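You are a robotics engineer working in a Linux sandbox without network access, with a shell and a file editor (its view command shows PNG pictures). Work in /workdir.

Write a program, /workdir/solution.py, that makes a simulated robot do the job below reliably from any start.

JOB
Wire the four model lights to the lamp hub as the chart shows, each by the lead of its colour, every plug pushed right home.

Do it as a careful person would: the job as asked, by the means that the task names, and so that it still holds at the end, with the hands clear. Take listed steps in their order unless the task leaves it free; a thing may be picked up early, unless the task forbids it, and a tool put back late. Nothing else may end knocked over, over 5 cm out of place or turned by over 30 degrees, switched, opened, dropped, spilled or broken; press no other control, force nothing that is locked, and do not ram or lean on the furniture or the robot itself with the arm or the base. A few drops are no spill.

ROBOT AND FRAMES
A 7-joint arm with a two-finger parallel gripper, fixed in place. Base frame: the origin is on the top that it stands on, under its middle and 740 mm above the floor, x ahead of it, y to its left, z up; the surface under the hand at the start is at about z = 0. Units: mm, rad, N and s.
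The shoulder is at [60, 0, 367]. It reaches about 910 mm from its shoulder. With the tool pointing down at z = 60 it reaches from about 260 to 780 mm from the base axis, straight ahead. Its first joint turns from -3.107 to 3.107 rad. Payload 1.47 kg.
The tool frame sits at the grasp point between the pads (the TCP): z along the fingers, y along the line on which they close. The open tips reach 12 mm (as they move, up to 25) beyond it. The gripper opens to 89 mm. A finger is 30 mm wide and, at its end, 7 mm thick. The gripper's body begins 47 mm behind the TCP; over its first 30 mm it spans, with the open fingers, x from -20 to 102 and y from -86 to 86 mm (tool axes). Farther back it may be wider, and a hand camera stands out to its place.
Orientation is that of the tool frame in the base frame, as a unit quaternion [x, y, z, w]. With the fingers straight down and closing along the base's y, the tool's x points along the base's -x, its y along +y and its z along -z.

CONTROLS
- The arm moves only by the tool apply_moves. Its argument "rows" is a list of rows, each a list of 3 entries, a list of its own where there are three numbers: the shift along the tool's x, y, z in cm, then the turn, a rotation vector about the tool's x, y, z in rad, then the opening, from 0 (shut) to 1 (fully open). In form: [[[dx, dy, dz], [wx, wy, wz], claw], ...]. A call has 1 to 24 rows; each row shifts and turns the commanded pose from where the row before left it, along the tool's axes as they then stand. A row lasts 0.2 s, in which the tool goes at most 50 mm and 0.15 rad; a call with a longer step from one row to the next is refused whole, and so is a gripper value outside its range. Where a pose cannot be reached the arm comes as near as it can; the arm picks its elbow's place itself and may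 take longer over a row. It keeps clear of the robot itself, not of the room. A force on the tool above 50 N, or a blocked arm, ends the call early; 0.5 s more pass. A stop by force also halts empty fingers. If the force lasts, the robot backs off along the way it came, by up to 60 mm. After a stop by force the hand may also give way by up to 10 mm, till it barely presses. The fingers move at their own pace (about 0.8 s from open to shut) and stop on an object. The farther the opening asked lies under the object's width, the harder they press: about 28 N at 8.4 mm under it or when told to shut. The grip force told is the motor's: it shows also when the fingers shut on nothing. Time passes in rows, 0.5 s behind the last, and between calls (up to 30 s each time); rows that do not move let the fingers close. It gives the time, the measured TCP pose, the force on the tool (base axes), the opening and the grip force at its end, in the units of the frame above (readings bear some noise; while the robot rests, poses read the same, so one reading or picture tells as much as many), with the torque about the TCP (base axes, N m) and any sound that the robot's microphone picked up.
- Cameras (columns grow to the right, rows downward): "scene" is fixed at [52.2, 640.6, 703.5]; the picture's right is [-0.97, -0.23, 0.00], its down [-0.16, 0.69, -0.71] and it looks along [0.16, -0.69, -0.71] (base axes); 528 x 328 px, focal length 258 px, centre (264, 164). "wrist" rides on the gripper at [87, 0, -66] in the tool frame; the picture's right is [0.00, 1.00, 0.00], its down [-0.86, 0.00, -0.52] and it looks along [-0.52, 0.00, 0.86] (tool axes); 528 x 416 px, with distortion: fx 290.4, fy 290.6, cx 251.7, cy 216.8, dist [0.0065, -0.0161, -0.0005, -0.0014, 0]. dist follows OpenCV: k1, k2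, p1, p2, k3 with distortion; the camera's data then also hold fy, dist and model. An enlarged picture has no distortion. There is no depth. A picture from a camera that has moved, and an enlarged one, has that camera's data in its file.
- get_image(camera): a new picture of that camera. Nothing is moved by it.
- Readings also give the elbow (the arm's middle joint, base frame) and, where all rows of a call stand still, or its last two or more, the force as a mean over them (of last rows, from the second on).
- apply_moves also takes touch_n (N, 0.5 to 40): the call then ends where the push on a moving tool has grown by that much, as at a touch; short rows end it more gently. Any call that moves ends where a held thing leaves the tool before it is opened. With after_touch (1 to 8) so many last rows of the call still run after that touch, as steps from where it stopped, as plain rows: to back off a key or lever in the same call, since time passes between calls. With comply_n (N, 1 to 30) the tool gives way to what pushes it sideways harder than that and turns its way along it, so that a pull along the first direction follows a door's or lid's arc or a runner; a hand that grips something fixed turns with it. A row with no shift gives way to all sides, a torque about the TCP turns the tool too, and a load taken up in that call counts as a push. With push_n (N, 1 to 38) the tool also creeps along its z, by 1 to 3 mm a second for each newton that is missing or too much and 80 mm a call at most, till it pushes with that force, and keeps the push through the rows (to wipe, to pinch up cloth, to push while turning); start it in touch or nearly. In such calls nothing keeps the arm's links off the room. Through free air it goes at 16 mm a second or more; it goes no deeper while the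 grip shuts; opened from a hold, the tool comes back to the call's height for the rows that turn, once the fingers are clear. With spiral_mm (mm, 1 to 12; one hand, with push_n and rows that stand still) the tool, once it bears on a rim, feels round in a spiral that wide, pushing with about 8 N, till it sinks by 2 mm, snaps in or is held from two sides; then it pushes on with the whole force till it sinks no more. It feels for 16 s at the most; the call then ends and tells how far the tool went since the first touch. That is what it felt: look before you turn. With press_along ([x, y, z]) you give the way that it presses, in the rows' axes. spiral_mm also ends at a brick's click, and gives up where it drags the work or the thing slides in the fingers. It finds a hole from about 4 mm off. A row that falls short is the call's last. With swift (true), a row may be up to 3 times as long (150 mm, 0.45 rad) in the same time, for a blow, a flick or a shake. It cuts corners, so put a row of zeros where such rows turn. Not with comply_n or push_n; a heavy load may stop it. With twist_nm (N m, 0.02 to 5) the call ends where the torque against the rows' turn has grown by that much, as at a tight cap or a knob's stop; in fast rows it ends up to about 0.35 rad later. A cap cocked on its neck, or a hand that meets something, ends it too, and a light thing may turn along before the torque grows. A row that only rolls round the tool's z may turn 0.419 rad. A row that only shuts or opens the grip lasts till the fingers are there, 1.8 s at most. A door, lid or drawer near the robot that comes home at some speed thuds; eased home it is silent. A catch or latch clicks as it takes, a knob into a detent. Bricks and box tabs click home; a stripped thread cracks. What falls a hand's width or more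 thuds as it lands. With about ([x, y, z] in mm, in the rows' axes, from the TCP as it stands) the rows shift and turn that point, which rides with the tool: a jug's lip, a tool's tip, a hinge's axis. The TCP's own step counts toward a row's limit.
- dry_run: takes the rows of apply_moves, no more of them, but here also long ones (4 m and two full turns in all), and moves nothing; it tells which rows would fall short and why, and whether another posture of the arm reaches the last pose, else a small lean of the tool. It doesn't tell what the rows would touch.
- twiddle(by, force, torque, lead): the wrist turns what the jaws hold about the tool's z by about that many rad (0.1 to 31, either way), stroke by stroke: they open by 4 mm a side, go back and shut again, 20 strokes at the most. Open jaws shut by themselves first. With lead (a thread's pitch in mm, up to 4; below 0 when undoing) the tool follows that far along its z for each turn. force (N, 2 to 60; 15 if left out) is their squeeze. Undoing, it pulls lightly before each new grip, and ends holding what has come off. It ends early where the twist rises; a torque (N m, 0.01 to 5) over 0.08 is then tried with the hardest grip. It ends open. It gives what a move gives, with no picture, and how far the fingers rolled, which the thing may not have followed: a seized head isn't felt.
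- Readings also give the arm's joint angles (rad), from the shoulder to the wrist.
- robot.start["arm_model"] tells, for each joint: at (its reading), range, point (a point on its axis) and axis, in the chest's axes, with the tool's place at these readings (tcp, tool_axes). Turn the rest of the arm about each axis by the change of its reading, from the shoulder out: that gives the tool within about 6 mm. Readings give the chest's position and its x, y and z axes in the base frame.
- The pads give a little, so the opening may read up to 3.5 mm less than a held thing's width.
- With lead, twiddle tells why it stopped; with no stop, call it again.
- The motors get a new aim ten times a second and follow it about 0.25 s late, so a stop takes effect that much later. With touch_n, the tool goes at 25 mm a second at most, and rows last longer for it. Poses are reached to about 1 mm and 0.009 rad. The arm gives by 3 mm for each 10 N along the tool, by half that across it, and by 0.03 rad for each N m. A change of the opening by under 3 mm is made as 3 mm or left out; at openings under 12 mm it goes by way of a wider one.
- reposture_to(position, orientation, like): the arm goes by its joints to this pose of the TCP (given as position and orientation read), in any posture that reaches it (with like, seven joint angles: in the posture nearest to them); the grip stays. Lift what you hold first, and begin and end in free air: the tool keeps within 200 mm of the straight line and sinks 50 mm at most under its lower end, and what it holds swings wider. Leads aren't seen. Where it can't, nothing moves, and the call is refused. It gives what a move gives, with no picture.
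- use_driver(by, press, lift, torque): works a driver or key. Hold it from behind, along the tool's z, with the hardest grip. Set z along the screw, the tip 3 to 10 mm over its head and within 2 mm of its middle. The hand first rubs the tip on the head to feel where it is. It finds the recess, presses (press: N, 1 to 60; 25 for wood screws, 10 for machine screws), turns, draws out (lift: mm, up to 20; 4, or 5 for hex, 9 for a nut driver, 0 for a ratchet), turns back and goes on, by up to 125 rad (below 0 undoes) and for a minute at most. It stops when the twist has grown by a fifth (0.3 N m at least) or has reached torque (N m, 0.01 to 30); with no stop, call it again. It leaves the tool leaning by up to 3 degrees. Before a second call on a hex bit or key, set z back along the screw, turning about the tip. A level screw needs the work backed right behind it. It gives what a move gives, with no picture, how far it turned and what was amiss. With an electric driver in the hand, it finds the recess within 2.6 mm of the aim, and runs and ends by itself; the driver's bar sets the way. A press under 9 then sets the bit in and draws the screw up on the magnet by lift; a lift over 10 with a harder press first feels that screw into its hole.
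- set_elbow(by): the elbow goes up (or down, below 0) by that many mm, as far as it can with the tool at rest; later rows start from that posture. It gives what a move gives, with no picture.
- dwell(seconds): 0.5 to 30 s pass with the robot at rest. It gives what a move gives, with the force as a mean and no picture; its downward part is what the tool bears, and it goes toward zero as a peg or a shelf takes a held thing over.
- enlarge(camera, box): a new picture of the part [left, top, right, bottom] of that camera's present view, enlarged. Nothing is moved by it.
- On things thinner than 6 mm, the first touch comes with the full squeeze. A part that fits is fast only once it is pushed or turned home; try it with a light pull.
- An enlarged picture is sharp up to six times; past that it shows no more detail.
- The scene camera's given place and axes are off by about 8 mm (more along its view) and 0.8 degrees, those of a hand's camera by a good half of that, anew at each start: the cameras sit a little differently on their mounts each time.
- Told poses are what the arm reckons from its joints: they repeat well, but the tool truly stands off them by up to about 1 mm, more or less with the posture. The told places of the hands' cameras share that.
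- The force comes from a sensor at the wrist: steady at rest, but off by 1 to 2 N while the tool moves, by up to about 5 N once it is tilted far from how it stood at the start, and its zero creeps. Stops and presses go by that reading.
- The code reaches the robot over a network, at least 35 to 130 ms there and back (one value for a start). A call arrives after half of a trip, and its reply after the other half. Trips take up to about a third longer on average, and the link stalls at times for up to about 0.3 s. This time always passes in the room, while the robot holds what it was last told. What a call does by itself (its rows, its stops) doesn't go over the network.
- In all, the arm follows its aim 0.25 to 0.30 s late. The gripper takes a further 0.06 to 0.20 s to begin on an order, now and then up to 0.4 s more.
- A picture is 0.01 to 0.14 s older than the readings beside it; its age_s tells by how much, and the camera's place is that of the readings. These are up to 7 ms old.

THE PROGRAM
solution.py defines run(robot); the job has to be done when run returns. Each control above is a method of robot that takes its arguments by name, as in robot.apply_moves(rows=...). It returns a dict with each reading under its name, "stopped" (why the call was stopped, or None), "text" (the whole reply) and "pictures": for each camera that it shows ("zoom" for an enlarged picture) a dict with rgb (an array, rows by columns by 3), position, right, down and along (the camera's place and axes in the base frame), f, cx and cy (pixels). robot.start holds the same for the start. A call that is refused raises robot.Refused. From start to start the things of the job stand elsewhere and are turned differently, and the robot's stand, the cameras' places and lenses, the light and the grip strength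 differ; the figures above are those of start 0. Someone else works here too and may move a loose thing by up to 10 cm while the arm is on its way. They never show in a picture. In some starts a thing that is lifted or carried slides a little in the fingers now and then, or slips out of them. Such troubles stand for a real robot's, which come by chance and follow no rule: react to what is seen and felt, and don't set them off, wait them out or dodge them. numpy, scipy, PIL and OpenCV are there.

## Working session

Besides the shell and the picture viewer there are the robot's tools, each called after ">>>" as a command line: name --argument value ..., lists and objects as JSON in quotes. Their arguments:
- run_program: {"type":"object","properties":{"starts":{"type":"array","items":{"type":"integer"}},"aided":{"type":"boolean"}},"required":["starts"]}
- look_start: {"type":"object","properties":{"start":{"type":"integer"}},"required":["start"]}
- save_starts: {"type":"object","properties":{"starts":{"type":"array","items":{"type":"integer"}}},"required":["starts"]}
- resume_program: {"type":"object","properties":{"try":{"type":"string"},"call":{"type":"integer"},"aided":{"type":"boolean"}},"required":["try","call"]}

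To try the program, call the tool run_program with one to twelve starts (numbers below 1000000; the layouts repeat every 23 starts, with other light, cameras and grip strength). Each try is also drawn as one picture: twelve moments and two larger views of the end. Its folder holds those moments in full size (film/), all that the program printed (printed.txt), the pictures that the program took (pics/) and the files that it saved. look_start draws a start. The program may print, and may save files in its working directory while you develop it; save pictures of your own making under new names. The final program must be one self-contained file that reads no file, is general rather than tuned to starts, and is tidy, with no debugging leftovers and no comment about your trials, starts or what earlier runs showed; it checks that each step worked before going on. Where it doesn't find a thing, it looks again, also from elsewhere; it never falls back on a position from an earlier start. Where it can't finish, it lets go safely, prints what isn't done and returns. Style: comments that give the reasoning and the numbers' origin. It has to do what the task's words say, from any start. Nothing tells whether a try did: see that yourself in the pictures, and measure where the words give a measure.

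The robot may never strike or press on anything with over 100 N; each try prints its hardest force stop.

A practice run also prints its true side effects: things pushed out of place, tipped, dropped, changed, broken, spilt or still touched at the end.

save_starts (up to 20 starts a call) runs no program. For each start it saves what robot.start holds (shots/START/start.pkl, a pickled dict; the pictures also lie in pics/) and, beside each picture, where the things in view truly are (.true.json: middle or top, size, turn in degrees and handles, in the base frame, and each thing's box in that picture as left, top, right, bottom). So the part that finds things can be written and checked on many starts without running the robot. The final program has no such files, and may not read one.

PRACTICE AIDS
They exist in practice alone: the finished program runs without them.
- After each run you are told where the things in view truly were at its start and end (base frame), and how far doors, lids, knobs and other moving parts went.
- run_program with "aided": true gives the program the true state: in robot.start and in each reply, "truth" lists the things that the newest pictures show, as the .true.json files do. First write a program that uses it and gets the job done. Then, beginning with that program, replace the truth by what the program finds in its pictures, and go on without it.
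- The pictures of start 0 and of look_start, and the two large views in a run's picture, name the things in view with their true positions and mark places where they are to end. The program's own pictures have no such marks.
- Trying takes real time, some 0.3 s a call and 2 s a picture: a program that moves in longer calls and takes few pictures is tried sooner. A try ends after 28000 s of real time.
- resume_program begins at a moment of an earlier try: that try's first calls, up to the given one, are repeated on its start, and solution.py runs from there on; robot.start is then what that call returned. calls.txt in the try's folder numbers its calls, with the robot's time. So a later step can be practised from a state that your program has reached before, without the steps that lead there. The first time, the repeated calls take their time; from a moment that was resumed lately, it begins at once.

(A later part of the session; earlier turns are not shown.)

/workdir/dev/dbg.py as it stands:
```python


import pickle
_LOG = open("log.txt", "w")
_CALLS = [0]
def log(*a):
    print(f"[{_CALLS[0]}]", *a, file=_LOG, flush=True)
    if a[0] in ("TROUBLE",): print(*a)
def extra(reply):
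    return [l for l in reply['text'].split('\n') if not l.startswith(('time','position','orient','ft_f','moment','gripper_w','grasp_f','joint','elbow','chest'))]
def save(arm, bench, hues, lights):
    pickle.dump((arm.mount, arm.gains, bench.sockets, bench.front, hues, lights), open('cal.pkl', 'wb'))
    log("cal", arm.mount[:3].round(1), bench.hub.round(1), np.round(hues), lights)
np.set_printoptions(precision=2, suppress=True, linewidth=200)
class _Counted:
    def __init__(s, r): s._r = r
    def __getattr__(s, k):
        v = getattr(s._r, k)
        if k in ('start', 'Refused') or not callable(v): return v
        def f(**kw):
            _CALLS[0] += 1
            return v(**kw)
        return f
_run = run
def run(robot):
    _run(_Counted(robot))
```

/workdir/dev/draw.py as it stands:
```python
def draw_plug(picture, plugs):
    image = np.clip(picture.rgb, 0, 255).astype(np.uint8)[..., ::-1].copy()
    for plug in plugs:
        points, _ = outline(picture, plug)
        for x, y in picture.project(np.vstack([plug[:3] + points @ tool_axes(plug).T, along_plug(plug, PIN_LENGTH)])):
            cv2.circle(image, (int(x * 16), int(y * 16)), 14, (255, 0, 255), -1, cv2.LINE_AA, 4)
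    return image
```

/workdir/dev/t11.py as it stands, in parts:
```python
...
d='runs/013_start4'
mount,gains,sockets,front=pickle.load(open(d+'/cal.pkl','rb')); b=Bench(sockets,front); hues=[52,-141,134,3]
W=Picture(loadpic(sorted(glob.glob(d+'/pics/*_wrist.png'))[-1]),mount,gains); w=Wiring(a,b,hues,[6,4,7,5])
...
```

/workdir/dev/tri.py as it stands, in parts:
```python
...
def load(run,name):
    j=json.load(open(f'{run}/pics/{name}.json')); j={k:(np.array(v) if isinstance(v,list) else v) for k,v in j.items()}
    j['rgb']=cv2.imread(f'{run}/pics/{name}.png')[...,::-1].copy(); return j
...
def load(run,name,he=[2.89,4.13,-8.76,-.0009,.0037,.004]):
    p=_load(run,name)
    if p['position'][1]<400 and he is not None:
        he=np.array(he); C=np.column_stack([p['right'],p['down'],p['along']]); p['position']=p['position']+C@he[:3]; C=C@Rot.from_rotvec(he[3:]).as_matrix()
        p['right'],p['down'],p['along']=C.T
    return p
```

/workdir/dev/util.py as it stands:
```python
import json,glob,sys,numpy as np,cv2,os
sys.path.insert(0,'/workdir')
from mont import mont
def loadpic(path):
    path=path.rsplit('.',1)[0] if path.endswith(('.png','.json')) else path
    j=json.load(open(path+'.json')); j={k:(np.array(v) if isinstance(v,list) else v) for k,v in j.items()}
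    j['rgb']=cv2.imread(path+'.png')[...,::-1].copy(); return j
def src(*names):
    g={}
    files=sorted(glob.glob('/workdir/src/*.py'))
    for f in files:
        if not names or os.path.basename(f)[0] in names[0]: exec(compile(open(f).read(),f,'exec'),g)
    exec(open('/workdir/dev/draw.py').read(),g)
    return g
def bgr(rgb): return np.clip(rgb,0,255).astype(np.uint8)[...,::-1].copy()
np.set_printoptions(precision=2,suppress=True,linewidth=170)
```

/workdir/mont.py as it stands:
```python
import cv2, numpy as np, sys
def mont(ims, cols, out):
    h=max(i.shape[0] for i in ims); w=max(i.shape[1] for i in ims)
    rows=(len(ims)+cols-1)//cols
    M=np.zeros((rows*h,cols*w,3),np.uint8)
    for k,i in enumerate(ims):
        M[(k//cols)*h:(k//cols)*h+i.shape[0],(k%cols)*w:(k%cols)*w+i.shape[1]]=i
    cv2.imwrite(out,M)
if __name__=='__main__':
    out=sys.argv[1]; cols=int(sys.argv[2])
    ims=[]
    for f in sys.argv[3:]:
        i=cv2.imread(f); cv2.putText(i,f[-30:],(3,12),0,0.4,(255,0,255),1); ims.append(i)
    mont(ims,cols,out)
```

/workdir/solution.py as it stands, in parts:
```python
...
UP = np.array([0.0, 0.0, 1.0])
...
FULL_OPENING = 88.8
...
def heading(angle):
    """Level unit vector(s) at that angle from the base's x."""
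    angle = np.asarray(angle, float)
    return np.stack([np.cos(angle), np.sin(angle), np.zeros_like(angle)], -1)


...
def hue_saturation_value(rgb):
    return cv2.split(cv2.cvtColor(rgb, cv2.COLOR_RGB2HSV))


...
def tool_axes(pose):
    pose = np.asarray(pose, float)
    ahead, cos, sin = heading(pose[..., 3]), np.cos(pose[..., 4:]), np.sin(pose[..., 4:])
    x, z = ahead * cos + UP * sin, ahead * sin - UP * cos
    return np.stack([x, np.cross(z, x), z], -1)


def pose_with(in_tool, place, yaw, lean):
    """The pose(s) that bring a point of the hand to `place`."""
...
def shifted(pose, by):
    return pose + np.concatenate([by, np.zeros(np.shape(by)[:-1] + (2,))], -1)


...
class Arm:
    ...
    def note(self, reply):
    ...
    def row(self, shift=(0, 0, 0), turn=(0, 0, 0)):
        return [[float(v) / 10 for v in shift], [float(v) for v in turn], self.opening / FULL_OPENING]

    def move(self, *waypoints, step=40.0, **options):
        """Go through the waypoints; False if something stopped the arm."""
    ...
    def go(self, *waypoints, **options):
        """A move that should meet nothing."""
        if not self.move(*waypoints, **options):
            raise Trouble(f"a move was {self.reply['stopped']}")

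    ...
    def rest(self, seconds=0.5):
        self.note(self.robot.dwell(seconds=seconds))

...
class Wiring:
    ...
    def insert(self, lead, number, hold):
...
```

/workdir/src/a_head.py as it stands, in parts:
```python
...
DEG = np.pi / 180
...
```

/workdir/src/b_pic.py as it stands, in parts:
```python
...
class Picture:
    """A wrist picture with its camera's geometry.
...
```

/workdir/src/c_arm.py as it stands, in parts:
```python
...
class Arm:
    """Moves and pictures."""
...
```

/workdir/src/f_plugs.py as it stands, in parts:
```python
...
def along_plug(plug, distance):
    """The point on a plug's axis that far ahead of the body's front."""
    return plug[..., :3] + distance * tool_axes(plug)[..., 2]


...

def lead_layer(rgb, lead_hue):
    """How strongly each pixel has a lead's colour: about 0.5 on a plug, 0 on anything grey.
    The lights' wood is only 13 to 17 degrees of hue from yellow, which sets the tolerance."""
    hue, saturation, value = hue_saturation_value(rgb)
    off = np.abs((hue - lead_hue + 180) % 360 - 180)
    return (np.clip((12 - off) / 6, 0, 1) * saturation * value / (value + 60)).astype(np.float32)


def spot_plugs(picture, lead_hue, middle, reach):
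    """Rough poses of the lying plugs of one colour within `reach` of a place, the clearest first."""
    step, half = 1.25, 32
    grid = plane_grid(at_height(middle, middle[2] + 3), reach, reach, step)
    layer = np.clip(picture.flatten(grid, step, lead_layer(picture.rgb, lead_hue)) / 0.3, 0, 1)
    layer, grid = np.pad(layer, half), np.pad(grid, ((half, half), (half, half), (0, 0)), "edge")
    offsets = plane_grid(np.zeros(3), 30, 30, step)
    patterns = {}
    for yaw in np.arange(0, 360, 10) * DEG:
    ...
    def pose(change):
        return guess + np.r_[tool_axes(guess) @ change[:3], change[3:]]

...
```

>>> run_program --starts '[0,2]'

```text
start 0: the program ran to its end; ended at 266 s after 184 calls; force stops 0; side effects: none; picture: runs/014_start0/film.png
truly, at the start (base frame, mm): blue lead middle [315.0, -18.0, 2.0]; blue plug middle [449.0, -30.0, 7.0], turned 145.0 degrees; blue plug middle [429.0, -74.0, 7.0], turned 67.0 degrees; red lead middle [255.0, 64.0, 2.0]; red plug middle [387.0, 89.0, 7.0], turned 8.0 degrees; red plug middle [380.0, 41.0, 7.0], turned -99.0 degrees; yellow lead middle [683.0, -18.0, 3.0]; yellow plug middle [550.0, -43.0, 7.0], turned -162.0 degrees; yellow plug middle [575.0, -85.0, 7.0], turned 48.0 degrees; green lead middle [592.0, 18.0, 3.0]; green plug middle [474.0, 83.0, 7.0], turned -115.0 degrees; green plug middle [466.0, 36.0, 7.0], turned -71.0 degrees; wiring chart middle [401.0, -367.0, 133.0], turned -180.0 degrees
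truly, at the end (base frame, mm): blue lead middle [535.0, -113.0, 32.0]; blue plug middle [465.0, -21.0, 7.0], turned 32.0 degrees; blue plug middle [480.0, -154.0, 44.0], turned -101.0 degrees; red lead middle [436.0, -87.0, 33.0]; red plug middle [380.0, 95.0, 7.0], turned 10.0 degrees; red plug middle [400.0, -154.0, 46.0], turned -92.0 degrees; yellow lead middle [631.0, -24.0, 5.0]; yellow plug middle [504.0, -98.0, 9.0], turned 180.0 degrees; yellow plug middle [574.0, -86.0, 7.0], turned 50.0 degrees; green lead middle [534.0, -60.0, 21.0]; green plug middle [470.0, 84.0, 7.0], turned -89.0 degrees; green plug middle [440.0, -155.0, 42.0], turned 90.0 degrees; wiring chart middle [401.0, -367.0, 133.0], turned -180.0 degrees
TROUBLE a finger came down on something

start 2: the program ran to its end; ended at 275 s after 190 calls; force stops 0; side effects: none; picture: runs/014_start2/film.png
truly, at the start (base frame, mm): blue lead middle [402.0, 9.0, 2.0]; blue plug middle [537.0, 22.0, 7.0], turned 156.0 degrees; blue plug middle [525.0, -25.0, 7.0], turned 78.0 degrees; red lead middle [355.0, 81.0, 2.0]; red plug middle [485.0, 119.0, 7.0], turned 15.0 degrees; red plug middle [482.0, 71.0, 7.0], turned -93.0 degrees; yellow lead middle [727.0, -9.0, 2.0]; yellow plug middle [604.0, 32.0, 7.0], turned -151.0 degrees; yellow plug middle [596.0, -16.0, 7.0], turned 5.0 degrees; green lead middle [746.0, 154.0, 2.0]; green plug middle [613.0, 132.0, 7.0], turned -162.0 degrees; green plug middle [637.0, 89.0, 7.0], turned 106.0 degrees
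truly, at the end (base frame, mm): blue lead middle [510.0, -110.0, 32.0]; blue plug middle [559.0, 41.0, 7.0], turned -123.0 degrees; blue plug middle [580.0, -105.0, 42.0], turned -102.0 degrees; red lead middle [461.0, -71.0, 25.0]; red plug middle [491.0, 124.0, 7.0], turned -22.0 degrees; red plug middle [498.0, -105.0, 47.0], turned -86.0 degrees; yellow lead middle [727.0, -9.0, 2.0]; yellow plug middle [604.0, 32.0, 7.0], turned 132.0 degrees; yellow plug middle [596.0, -16.0, 7.0], turned 5.0 degrees; green lead middle [512.0, -29.0, 21.0]; green plug middle [607.0, 114.0, 7.0], turned -91.0 degrees; green plug middle [540.0, -104.0, 47.0], turned 98.0 degrees; wiring chart middle [572.0, -308.0, 133.0], turned -180.0 degrees
TROUBLE a finger came down on something
TROUBLE the arm fell short of a pose
```

```bash
cd /workdir; for d in $(ls -d runs/* | tail -2); do echo $d; cat $d/log.txt | cut -c1-330; done
```

```text
runs/014_start0
[32] cal [ 2.4  4.9 -9. ] [ 460.  -155.3   28.5] [  51. -139.  135.    2.] [6 4 7 5]
[32] == 0 0
[37] plan 2.03 q [-0.2  0.2  0.   1.8  0.   1.2  2.6] stage [600. -85.] [201. 255.] risk 0.0 0.04
[44] pick [566.5 -87.2  12.7] [201. 117.] 0.92
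[46] TROUBLE a finger came down on something
[48] == 1 1
[54] plan 2.2 q [-0.2 -0.3 -0.   2.3  0.   1.2  0.1] stage [699.  65.] [345. 375.] risk 0.11 0.03
[61] pick [440.8 -77.7   7. ] [345.  90.] 0.94
[64] width 12.8
[68] down 1.2 [ 0.1 -0.3  0.5]
[71] caged [-0.8 -0.2  0.2] [2. 1.]
[72] heel 0.4 [0.8 0.5 1.2]
[74] width 13.2
[75] hold [-0.4  0.9 39.2] 30.0 0.95
[75] insert [0.54] [-705. -640.]
[86] socket [0.8 0.5 1.3] 2 [-1.1  0.3  1.  -0.4]
[86] held [-1.4 -0.2  0.8] 31.0 0.96
[88] push [ 3.2  1.7 11.1] [-0.2 -0.6  0.9] ['mean force: [-0.81, 0.95, 11.03]', 'the tool went since the first touch: [1.3, 3.1, -5.7]', 'stopped in row 2: it sank and bears again, or is held from two sides; the commanded pose is now the measured one']
[92] seated [ 0.5 -0.1  1.5] 1.0
[92] == 2 2
[98] plan 0.86 q [ 0.1 -0.2  0.   2.2  0.   1.2 -2.7] stage [439.  50.] [162. 150.] risk 0.0 0.11
[105] pick [454.1  40.4   6.6] [161.  92.] 0.93
[108] width 13.2
[112] down 0.0 [ 0.1 -0.2  0.4]
[115] caged [-1.6  0.3  0.5] [2. 4.]
[116] heel 0.4 [ 0.  -0.4  0.9]
[118] width 13.2
[119] hold [-1.   0.5 39.1] 35.0 0.83
[119] insert [0.46] [-570. -630.]
[130] socket [0.7 0.5 0.8] 2 [-0.3  0.2  0.3 -0.2]
[130] held [-3.2  0.1  0.3] 30.8 0.84
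[132] push [-2.3 -0.5 13.6] [1.4 0.2 1.9] ['mean force: [-1.44, 0.64, 8.93]', 'the tool went since the first touch: [-0.4, -2.4, -10.5]', 'heard: snap', 'stopped in row 2: it sank and bears again, or is held from two sides; the commanded pose is now the measured one']
[136] seated [ 0.3 -0.3  0. ] 1.0
[136] == 3 3
[142] plan 1.84 q [ 0.1 -0.5  0.   2.4  0.   1.2  0.1] stage [599.  65.] [1. 0.] risk 0.0 0.03
[149] pick [392.1  40.2   6.1] [ 1. 89.] 0.94
[152] width 13.2
[156] down 0.4 [ 0.2 -0.3  0.7]
[159] caged [-1.1  0.2 -1. ] [4. 1.]
[160] heel 0.1 [1.  0.4 1.7]
[162] width 12.8
[163] hold [-0.8  0.9 37.6] 30.6 0.95
[163] insert [0.91] [-720. -630.]
[174] socket [ 0.7 -0.3  0.2] 3 [ 0.3 -0.4 -0.7  0.7  0.4 -0.4]
[174] held [ 0.  -0.3  0.2] 33.7 0.93
[176] push [4.1 0.9 9.3] [ 0.2 -0.8  1.4] ['mean force: [-0.34, 1.61, 12.13]', 'the tool went since the first touch: [0.4, 3.8, -6.3]', 'stopped in row 2: it sank and bears again, or is held from two sides; the commanded pose is now the measured one']
[180] seated [ 0.8 -0.   4. ] 0.99
runs/014_start2
[32] cal [ 1.6 -0.1  1.5] [ 560.9 -105.4   27.6] [  52. -140.  133.    3.] [6 4 7 5]
[32] == 0 0
[37] plan 1.25 q [-0.4  0.2  0.4  1.7 -0.1  1.2 -2.8] stage [561. 100.] [162. 105.] risk 0.0 0.06
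[44] pick [589.3 -12.9   3.1] [162. 100.] 0.83
[46] TROUBLE a finger came down on something
[48] == 1 1
[54] plan 2.01 q [-0.1 -0.   0.   2.   0.   1.2  0. ] stage [701.  69.] [-5. 15.] risk 0.16 0.03
[61] pick [539.5 -26.6   6.2] [-5. 88.] 0.93
[64] width 12.9
[68] down 1.0 [ 0.5  0.1 -0.1]
[71] caged [1.  0.2 0.5] [ 1. -5.]
[72] heel 1.2 [ 0.  -0.4  0. ]
[74] width 13.3
[75] hold [-0.7  0.6 40.4] 27.3 0.86
[75] insert [0.53] [-705. -640.]
[86] socket [ 0.2 -0.   0.6] 3 [-1.3 -1.4  2.1  2.8 -0.8 -1.4]
[86] held [-0.8 -0.2  0. ] 25.5 0.98
[88] push [ 0.5  1.  12.4] [-0.3 -0.1  0.3] ['mean force: [-1.72, 0.55, 7.01]', 'the tool went since the first touch: [0.6, 0.7, -6.9]', 'heard: snap', 'stopped in row 2: it sank and bears again, or is held from two sides; the commanded pose is now the measured one']
[92] seated [ 0.4 -0.1  0.3] 1.0
[92] == 2 2
[98] plan 2.05 q [ 0.7  0.5 -0.8  1.4  0.4  1.4  2.7] stage [661.  69.] [200. 285.] risk 0.0 0.03
[105] pick [625.3  85.3   5.5] [200.  88.] 0.93
[108] width 12.9
[112] down 0.1 [ 0.  -0.1  0.5]
[115] caged [ 0.1 -0.3  1.5] [-1. -2.]
[117] caged [-0.  -0.2  1.1] [-1. -3.]
[119] caged [-0.1 -0.4  1.3] [-1. -3.]
[120] heel 0.8 [0.1 0.1 0.3]
[122] width 13.3
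[123] hold [-1.1  0.6 41.1] 32.2 0.98
[123] insert [1.03] [-436. -260.]
[135] socket [0.3 0.7 0.8] 3 [-1.4  0.5  0.4 -0.7  1.   0.2]
[135] held [-2.8 -0.1  0.3] 28.7 0.92
[137] push [-2.  -0.2 10.1] [-0.1  0.5  0.2] ['mean force: [-1.44, 0.02, 8.2]', 'the tool went since the first touch: [0.2, -2.1, -6.1]', 'stopped in row 2: it sank and bears again, or is held from two sides; the commanded pose is now the measured one']
[141] seated [-0.4 -0.2  3.7] 1.0
[141] == 3 3
[147] plan 1.28 q [ 0.2 -0.1  0.   2.1 -0.   1.2  0. ] stage [561. 115.] [ 7. 15.] risk 0.0 0.03
[154] pick [497.2  72.    7.1] [ 6. 90.] 0.93
[157] width 12.9
[161] down 2.0 [ 0.2  0.1 -0.1]
[164] caged [ 0.3  0.9 -0.3] [ 1. -1.]
[165] heel 1.1 [ 0.4 -0.4  0.6]
[167] width 13.3
[168] hold [-1.4  0.7 39.8] 29.0 0.83
[168] insert [0.98] [-345. -270.]
[179] socket [ 0.5 -0.3  0.3] 2 [ 1.3 -0.  -1.3  0. ]
[179] held [ 2.1 -0.2 -0.7] 33.4 0.77
[181] push [-1.7 -2.4  6.3] [12.9 -1.5  2.5] ['mean force: [0.39, 1.16, 7.27]', 'the tool went since the first touch: [-2.4, -1.5, -2.4]']
[184] TROUBLE the arm fell short of a pose
```

```bash
cd /workdir; ls runs/014_start0/pics | grep png | tr '\n' ' ' | sed 's/.png//g'; echo; sed -n '40,50p;70,95p' runs/014_start0/calls.txt | cut -c1-70 | awk '{printf "%s | ", $0}'; ls runs/014_start0 runs/014_start0/film
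```

```text
000_scene 000_wrist 005_wrist 008_wrist 009_zoom 011_zoom 012_zoom 013_zoom 016_wrist 020_wrist 024_wrist 027_wrist 031_wrist 034_wrist 038_zoom 042_wrist 043_zoom 044_zoom 050_zoom 052_zoom 063_wrist 064_zoom 065_zoom 071_zoom 073_zoom 086_zoom 090_zoom 099_zoom 101_zoom 103_zoom 107_zoom 111_zoom 116_wrist 117_zoom 118_zoom 123_zoom 126_zoom 137_zoom 142_zoom 150_zoom 152_zoom 154_zoom 158_zoom 161_zoom 165_wrist 166_zoom 167_zoom 173_zoom 175_zoom 187_zoom 191_zoom 199_zoom 201_zoom 203_zoom 207_zoom 210_zoom 214_wrist 
40 59.6 s dwell | 41 61.4 s apply_moves | 42 61.5 s enlarge | 43 63.2 s apply_moves | 44 63.2 s enlarge | 45 65.1 s apply_moves | 46 67.0 s apply_moves | 47 67.8 s apply_moves | 48 69.3 s apply_moves | 49 71.5 s apply_moves | 50 77.8 s reposture_to | 70 107.5 s apply_moves | 71 107.5 s enlarge | 72 109.9 s apply_moves | 73 111.0 s apply_moves | 74 112.2 s apply_moves | 75 112.3 s enlarge | 76 113.8 s apply_moves | 77 116.0 s apply_moves | 78 118.9 s apply_moves | 79 120.8 s apply_moves | 80 122.2 s apply_moves | 81 123.3 s apply_moves | 82 123.4 s enlarge | 83 124.6 s apply_moves | 84 124.7 s enlarge | 85 126.0 s apply_moves | 86 126.1 s enlarge | 87 127.2 s apply_moves | 88 133.1 s apply_moves | 89 133.2 s enlarge | 90 134.5 s apply_moves | 91 136.1 s apply_moves | 92 136.2 s enlarge | 93 138.6 s apply_moves | 94 141.5 s reposture_to | 95 142.6 s dwell | runs/014_start0:
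cal.pkl
calls.txt
film
film.png
log.txt
pics
printed.txt
solution.py

runs/014_start0/film:
00_0s.png
01_18s.png
02_42s.png
03_58s.png
04_78s.png
05_99s.png
06_121s.png
07_143s.png
08_170s.png
09_194s.png
10_231s.png
11_266s.png
```

```bash
cd /workdir; cat >> dev/dbg.py <<'E'
_PICS = []
_look = Arm.look
def look(self, *a, **k):
    p = _look(self, *a, **k); p.data['n'] = len(_PICS); _PICS.append(_CALLS[0]); return p
Arm.look = look
_fit = fit_plug
_FITS = open('fits.pkl', 'wb')
def fit_plug(pictures, hue, guess, spread, *a, **k):
    r = _fit(pictures, hue, guess, spread, *a, **k)
    import sys
    pickle.dump(dict(call=_CALLS[0], pics=[p.data['n'] for p in pictures], hue=hue, guess=guess, spread=spread, result=r, who=sys._getframe(1).f_code.co_name), _FITS); _FITS.flush()
    return r
E
cat > dev/t8.py <<'E'
from util import *
import pickle,time
globals().update(src('abcdef'))
d='runs/014_start0'
mount,gains,sockets,front,hues,lights=pickle.load(open(d+'/cal.pkl','rb'))
L=lambda n:Picture(loadpic(f'{d}/pics/{n:03d}_zoom'),mount,gains)
ims=[]
for n in (50,52):
    p=L(n); ims.append(draw_plug(p,[np.r_[566.5,-87.2,12.7,201*DEG,117*DEG]])); 
ims.append(np.repeat((lead_layer(p.rgb,hues[0])*400).clip(0,255).astype(np.uint8)[...,None],3,2))
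for n in (137,142,154,199,203,207): ims.append(bgr(L(n).rgb))
mont(ims,3,'v/a.png')
E
python3 dev/t8.py && echo ok
```

```text
ok
```

View /workdir/v/a.png

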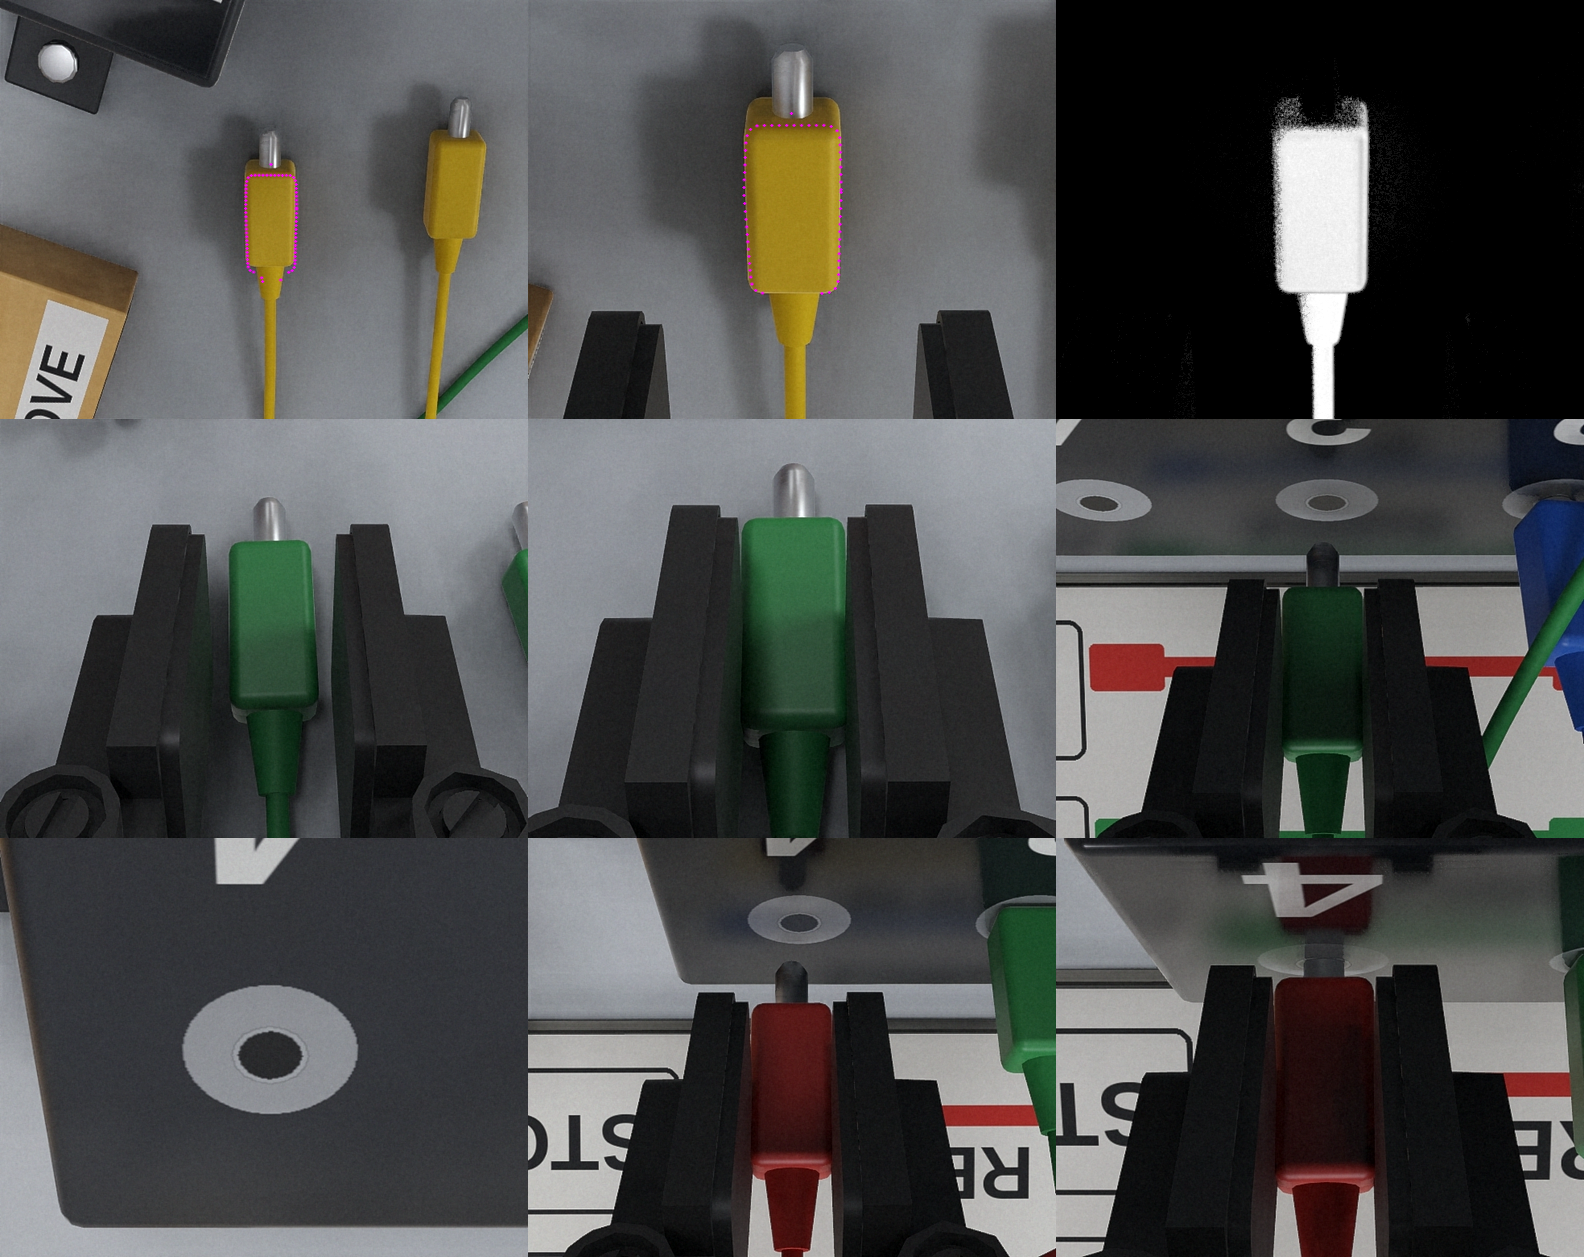

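```bash
cd /workdir; python3 - <<'E'
s=open('src/f_plugs.py').read()
a=s.index('def lead_layer'); b=s.index('def spot_plugs')
s=s[:a]+'''def lead_layer(rgb, lead_hue):
    """How strongly each pixel has a lead's colour: about 0.5 on a plug, 0 on anything grey.
    Wood, half saturated, is only 13 degrees of hue from yellow; a plug's shaded faces
    drift as far, but they are deeply saturated."""
    hue, saturation, value = hue_saturation_value(rgb)
    off = np.abs((hue - lead_hue + 180) % 360 - 180)
    allowed = np.interp(saturation, [0.6, 0.8], [12, 24])
    return (np.clip((allowed - off) / 6, 0, 1) * saturation * value / (value + 60)).astype(np.float32)


'''+s[b:]
open('src/f_plugs.py','w').write(s)
E
cat > dev/mkres.py <<'E'
# usage: mkres.py run_dir script [state.pkl] -> solution.py that can be resumed
import sys,pickle,base64,glob,re,numpy as np
d,script=sys.argv[1:3]
n=int(re.search(r'start(\d+)',d).group(1))
sys.path.insert(0,'dev'); from util import loadpic
st=pickle.load(open('shots/0/start.pkl','rb'))
lens=loadpic(d+'/pics/000_wrist'); lens.pop('rgb')
import os
if os.path.exists(d+'/start.pkl'): st=pickle.load(open(d+'/start.pkl','rb'))
else: st=pickle.load(open(f'shots/{n}/start.pkl','rb'))
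st={k:v for k,v in st.items() if k not in('pictures','text')}; st['pictures']={'wrist':lens}
state=pickle.load(open(sys.argv[3] if len(sys.argv)>3 else d+'/cal.pkl','rb'))
blob=base64.b64encode(pickle.dumps((st,state))).decode()
code=''.join(open(f).read() for f in sorted(glob.glob('src/*.py')))+open('dev/dbg.py').read()
code+=f'''
import base64
_ST,STATE=pickle.loads(base64.b64decode("{blob}"))
_ST['pictures']['wrist']['rgb']=np.zeros((416,528,3),np.uint8)
def resumed(robot,opening=FULL_OPENING):
    r=_Counted(robot); r.start=_ST; arm=Arm(r); arm.mount,arm.gains=STATE[:2]; arm.opening=opening; arm.rest()
    return arm
'''+open(script).read()
open('solution.py','w').write(code)
E
cat > dev/e3.py <<'E'
def run(robot):
    arm=resumed(robot,0); mount,gains,sockets,front,hues,lights=STATE
    socket=sockets[2]+[.7,.5,.8]; hold=(np.array([-1,.5,39.1]),30*DEG); yaw=arm.yaw; X=heading(yaw); Y=heading(yaw+np.pi/2)
    for method in ('plain','comply'):
      for dx,dy in ((0,0),(1.5,0),(-1.5,0),(0,1.5),(3,0),(-3,0)):
        s=socket+dx*X+dy*Y
        arm.go(pose_with(hold[0],s+11*UP,yaw,-hold[1]),step=8); arm.go(pose_with(hold[0],s+11*UP,yaw,-hold[1]),step=8)
        held=np.r_[arm.tcp+arm.axes@hold[0],arm.yaw,0]
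        p,share=fit_plug([arm.look([socket-5*UP,along_plug(held,-30)],8)],hues[2],held,(.1,3,5,.01,.002))
        b=arm.tcp; f0=arm.force; tr=[]
        if method=='plain':
            for k in range(9):
                r=arm.note(robot.apply_moves(rows=[arm.row(arm.axes.T@-UP*1.0)]*2))
                F=arm.force-f0; tr.append('%.1f:%.0f/%.0f%s'%(b[2]-arm.tcp[2],F[2],F@X,'S' if 'snap' in r['text'] else ''))
                if F[2]>17: break
        else:
            r=arm.note(robot.apply_moves(rows=[arm.row()]*12,push_n=18,comply_n=2,press_along=(arm.axes.T@-UP).tolist()))
            tr=[(arm.tcp-b)@np.c_[X,Y,UP],(arm.force-f0).round(),np.degrees(arm.pose[4]).round(1),extra(r)]
        log(method,dx,dy,'slip',(tool_axes(held).T@(p[:3]-held[:3])).round(1),*tr)
        arm.move(shifted(arm.pose,25*UP),step=4)
E
python3 dev/mkres.py runs/014_start0 dev/e3.py
```

```text
(no output)
```

>>> resume_program --try "runs/014_start0" --call 129

```text
start 0: the program crashed; ended at 302 s after 96 calls; force stops 0; side effects: green lead b is still touched; picture: runs/015_start0/film.png
truly, at the start (base frame, mm): blue lead middle [315.0, -18.0, 2.0]; blue plug middle [449.0, -30.0, 7.0], turned 145.0 degrees; blue plug middle [429.0, -74.0, 7.0], turned 67.0 degrees; red lead middle [255.0, 64.0, 2.0]; red plug middle [387.0, 89.0, 7.0], turned 8.0 degrees; red plug middle [380.0, 41.0, 7.0], turned -99.0 degrees; yellow lead middle [683.0, -18.0, 3.0]; yellow plug middle [550.0, -43.0, 7.0], turned -162.0 degrees; yellow plug middle [575.0, -85.0, 7.0], turned 48.0 degrees; green lead middle [592.0, 18.0, 3.0]; green plug middle [474.0, 83.0, 7.0], turned -115.0 degrees; green plug middle [466.0, 36.0, 7.0], turned -71.0 degrees; wiring chart middle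 [401.0, -367.0, 133.0], turned -180.0 degrees
truly, at the end (base frame, mm): blue lead middle [535.0, -114.0, 32.0]; blue plug middle [480.0, -154.0, 44.0], turned -101.0 degrees; red lead middle [255.0, 64.0, 2.0]; red plug middle [387.0, 89.0, 7.0], turned 8.0 degrees; red plug middle [380.0, 41.0, 7.0], turned -99.0 degrees; yellow lead middle [631.0, -26.0, 5.0]; yellow plug middle [505.0, -99.0, 8.0], turned 177.0 degrees; green lead middle [532.0, -62.0, 29.0]; green plug middle [470.0, 84.0, 7.0], turned -109.0 degrees; green plug middle [438.0, -152.0, 69.0], turned 90.0 degrees; wiring chart middle [401.0, -367.0, 133.0], turned -180.0 degrees
Traceback (most recent call last):
  File "solution.py", line 1197, in run
    arm.move(shifted(arm.pose,25*UP),step=4)
    ~~~~~~~~^^^^^^^^^^^^^^^^^^^^^^^^^^^^^^^^
  File "solution.py", line 313, in move
    raise Trouble("the arm fell short of a pose")
<run_path>.Trouble: the arm fell short of a pose
```

```bash
cd /workdir; cat $(ls -d runs/* | tail -1)/log.txt | cut -c1-260
```

```text
[4] plain 0 0 slip [-0.   0.6 -0.1] 1.7:1/-2 3.0:3/-2 4.9:4/-2 5.8:7/-1 6.9:9/-0 9.8:7/-0S 10.8:9/-0 10.9:14/1 11.0:20/1
[8] plain 1.5 0 slip [-0.   0.3 -0.3] 1.9:1/0 3.3:2/-2 4.5:4/-2 5.8:6/-2 7.1:8/-2 9.6:7/-2 11.2:9/-2S 11.3:14/-1 11.3:20/-1
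[12] plain -1.5 0 slip [-0.   0.1 -0.8] 1.0:0/-0 2.2:2/0 2.6:8/3 2.6:14/3 2.7:19/3
[16] plain 0 1.5 slip [-0.   0.2 -0.8] 1.9:0/0 3.7:2/-1 4.6:3/-0 6.3:5/-0 7.4:8/0 10.0:7/0 11.7:7/-0S 11.9:13/1 12.1:18/2
[20] plain 3 0 slip [-0.   0.2 -0.8] 2.3:0/-0 3.0:4/1 3.0:9/2 3.1:15/3 3.4:22/3
[24] plain -3 0 slip [-0.   0.6 -1.1] 2.3:0/-0 3.5:2/1 5.7:4/2 6.5:7/2 7.1:10/3 8.1:13/3 10.9:11/3S 11.5:15/3 11.7:20/4
[28] comply 0 0 slip [-0.   0.2 -0.9] [  0.3   0.2 -12.8] [-2.  2. 17.] -32.3 ['mean force: [-1.75, 0.4, 12.83]', 'heard: snap']
[32] comply 1.5 0 slip [-0.   0.2 -1.1] [ -0.2  -0.1 -12.6] [-2.  0. 17.] -31.7 ['mean force: [-2.08, -0.49, 12.93]', 'heard: snap']
[36] comply -1.5 0 slip [-0.   0.3 -1.5] [  1.6  -0.1 -12.7] [-2.  2. 17.] -32.4 ['mean force: [-2.0, 1.02, 12.77]', 'heard: snap']
[40] comply 0 1.5 slip [-0.   0.2 -1.1] [  1.2  -1.8 -13.6] [-2.  2. 16.] -32.3 ['mean force: [-1.11, 0.8, 12.48]', 'heard: snap']
[44] comply 3 0 slip [-0.   0.4 -1.2] [ 1.7 -2.1 -4. ] [-1.  2. 16.] -32.5 ['mean force: [-1.61, 0.96, 15.76]']
```

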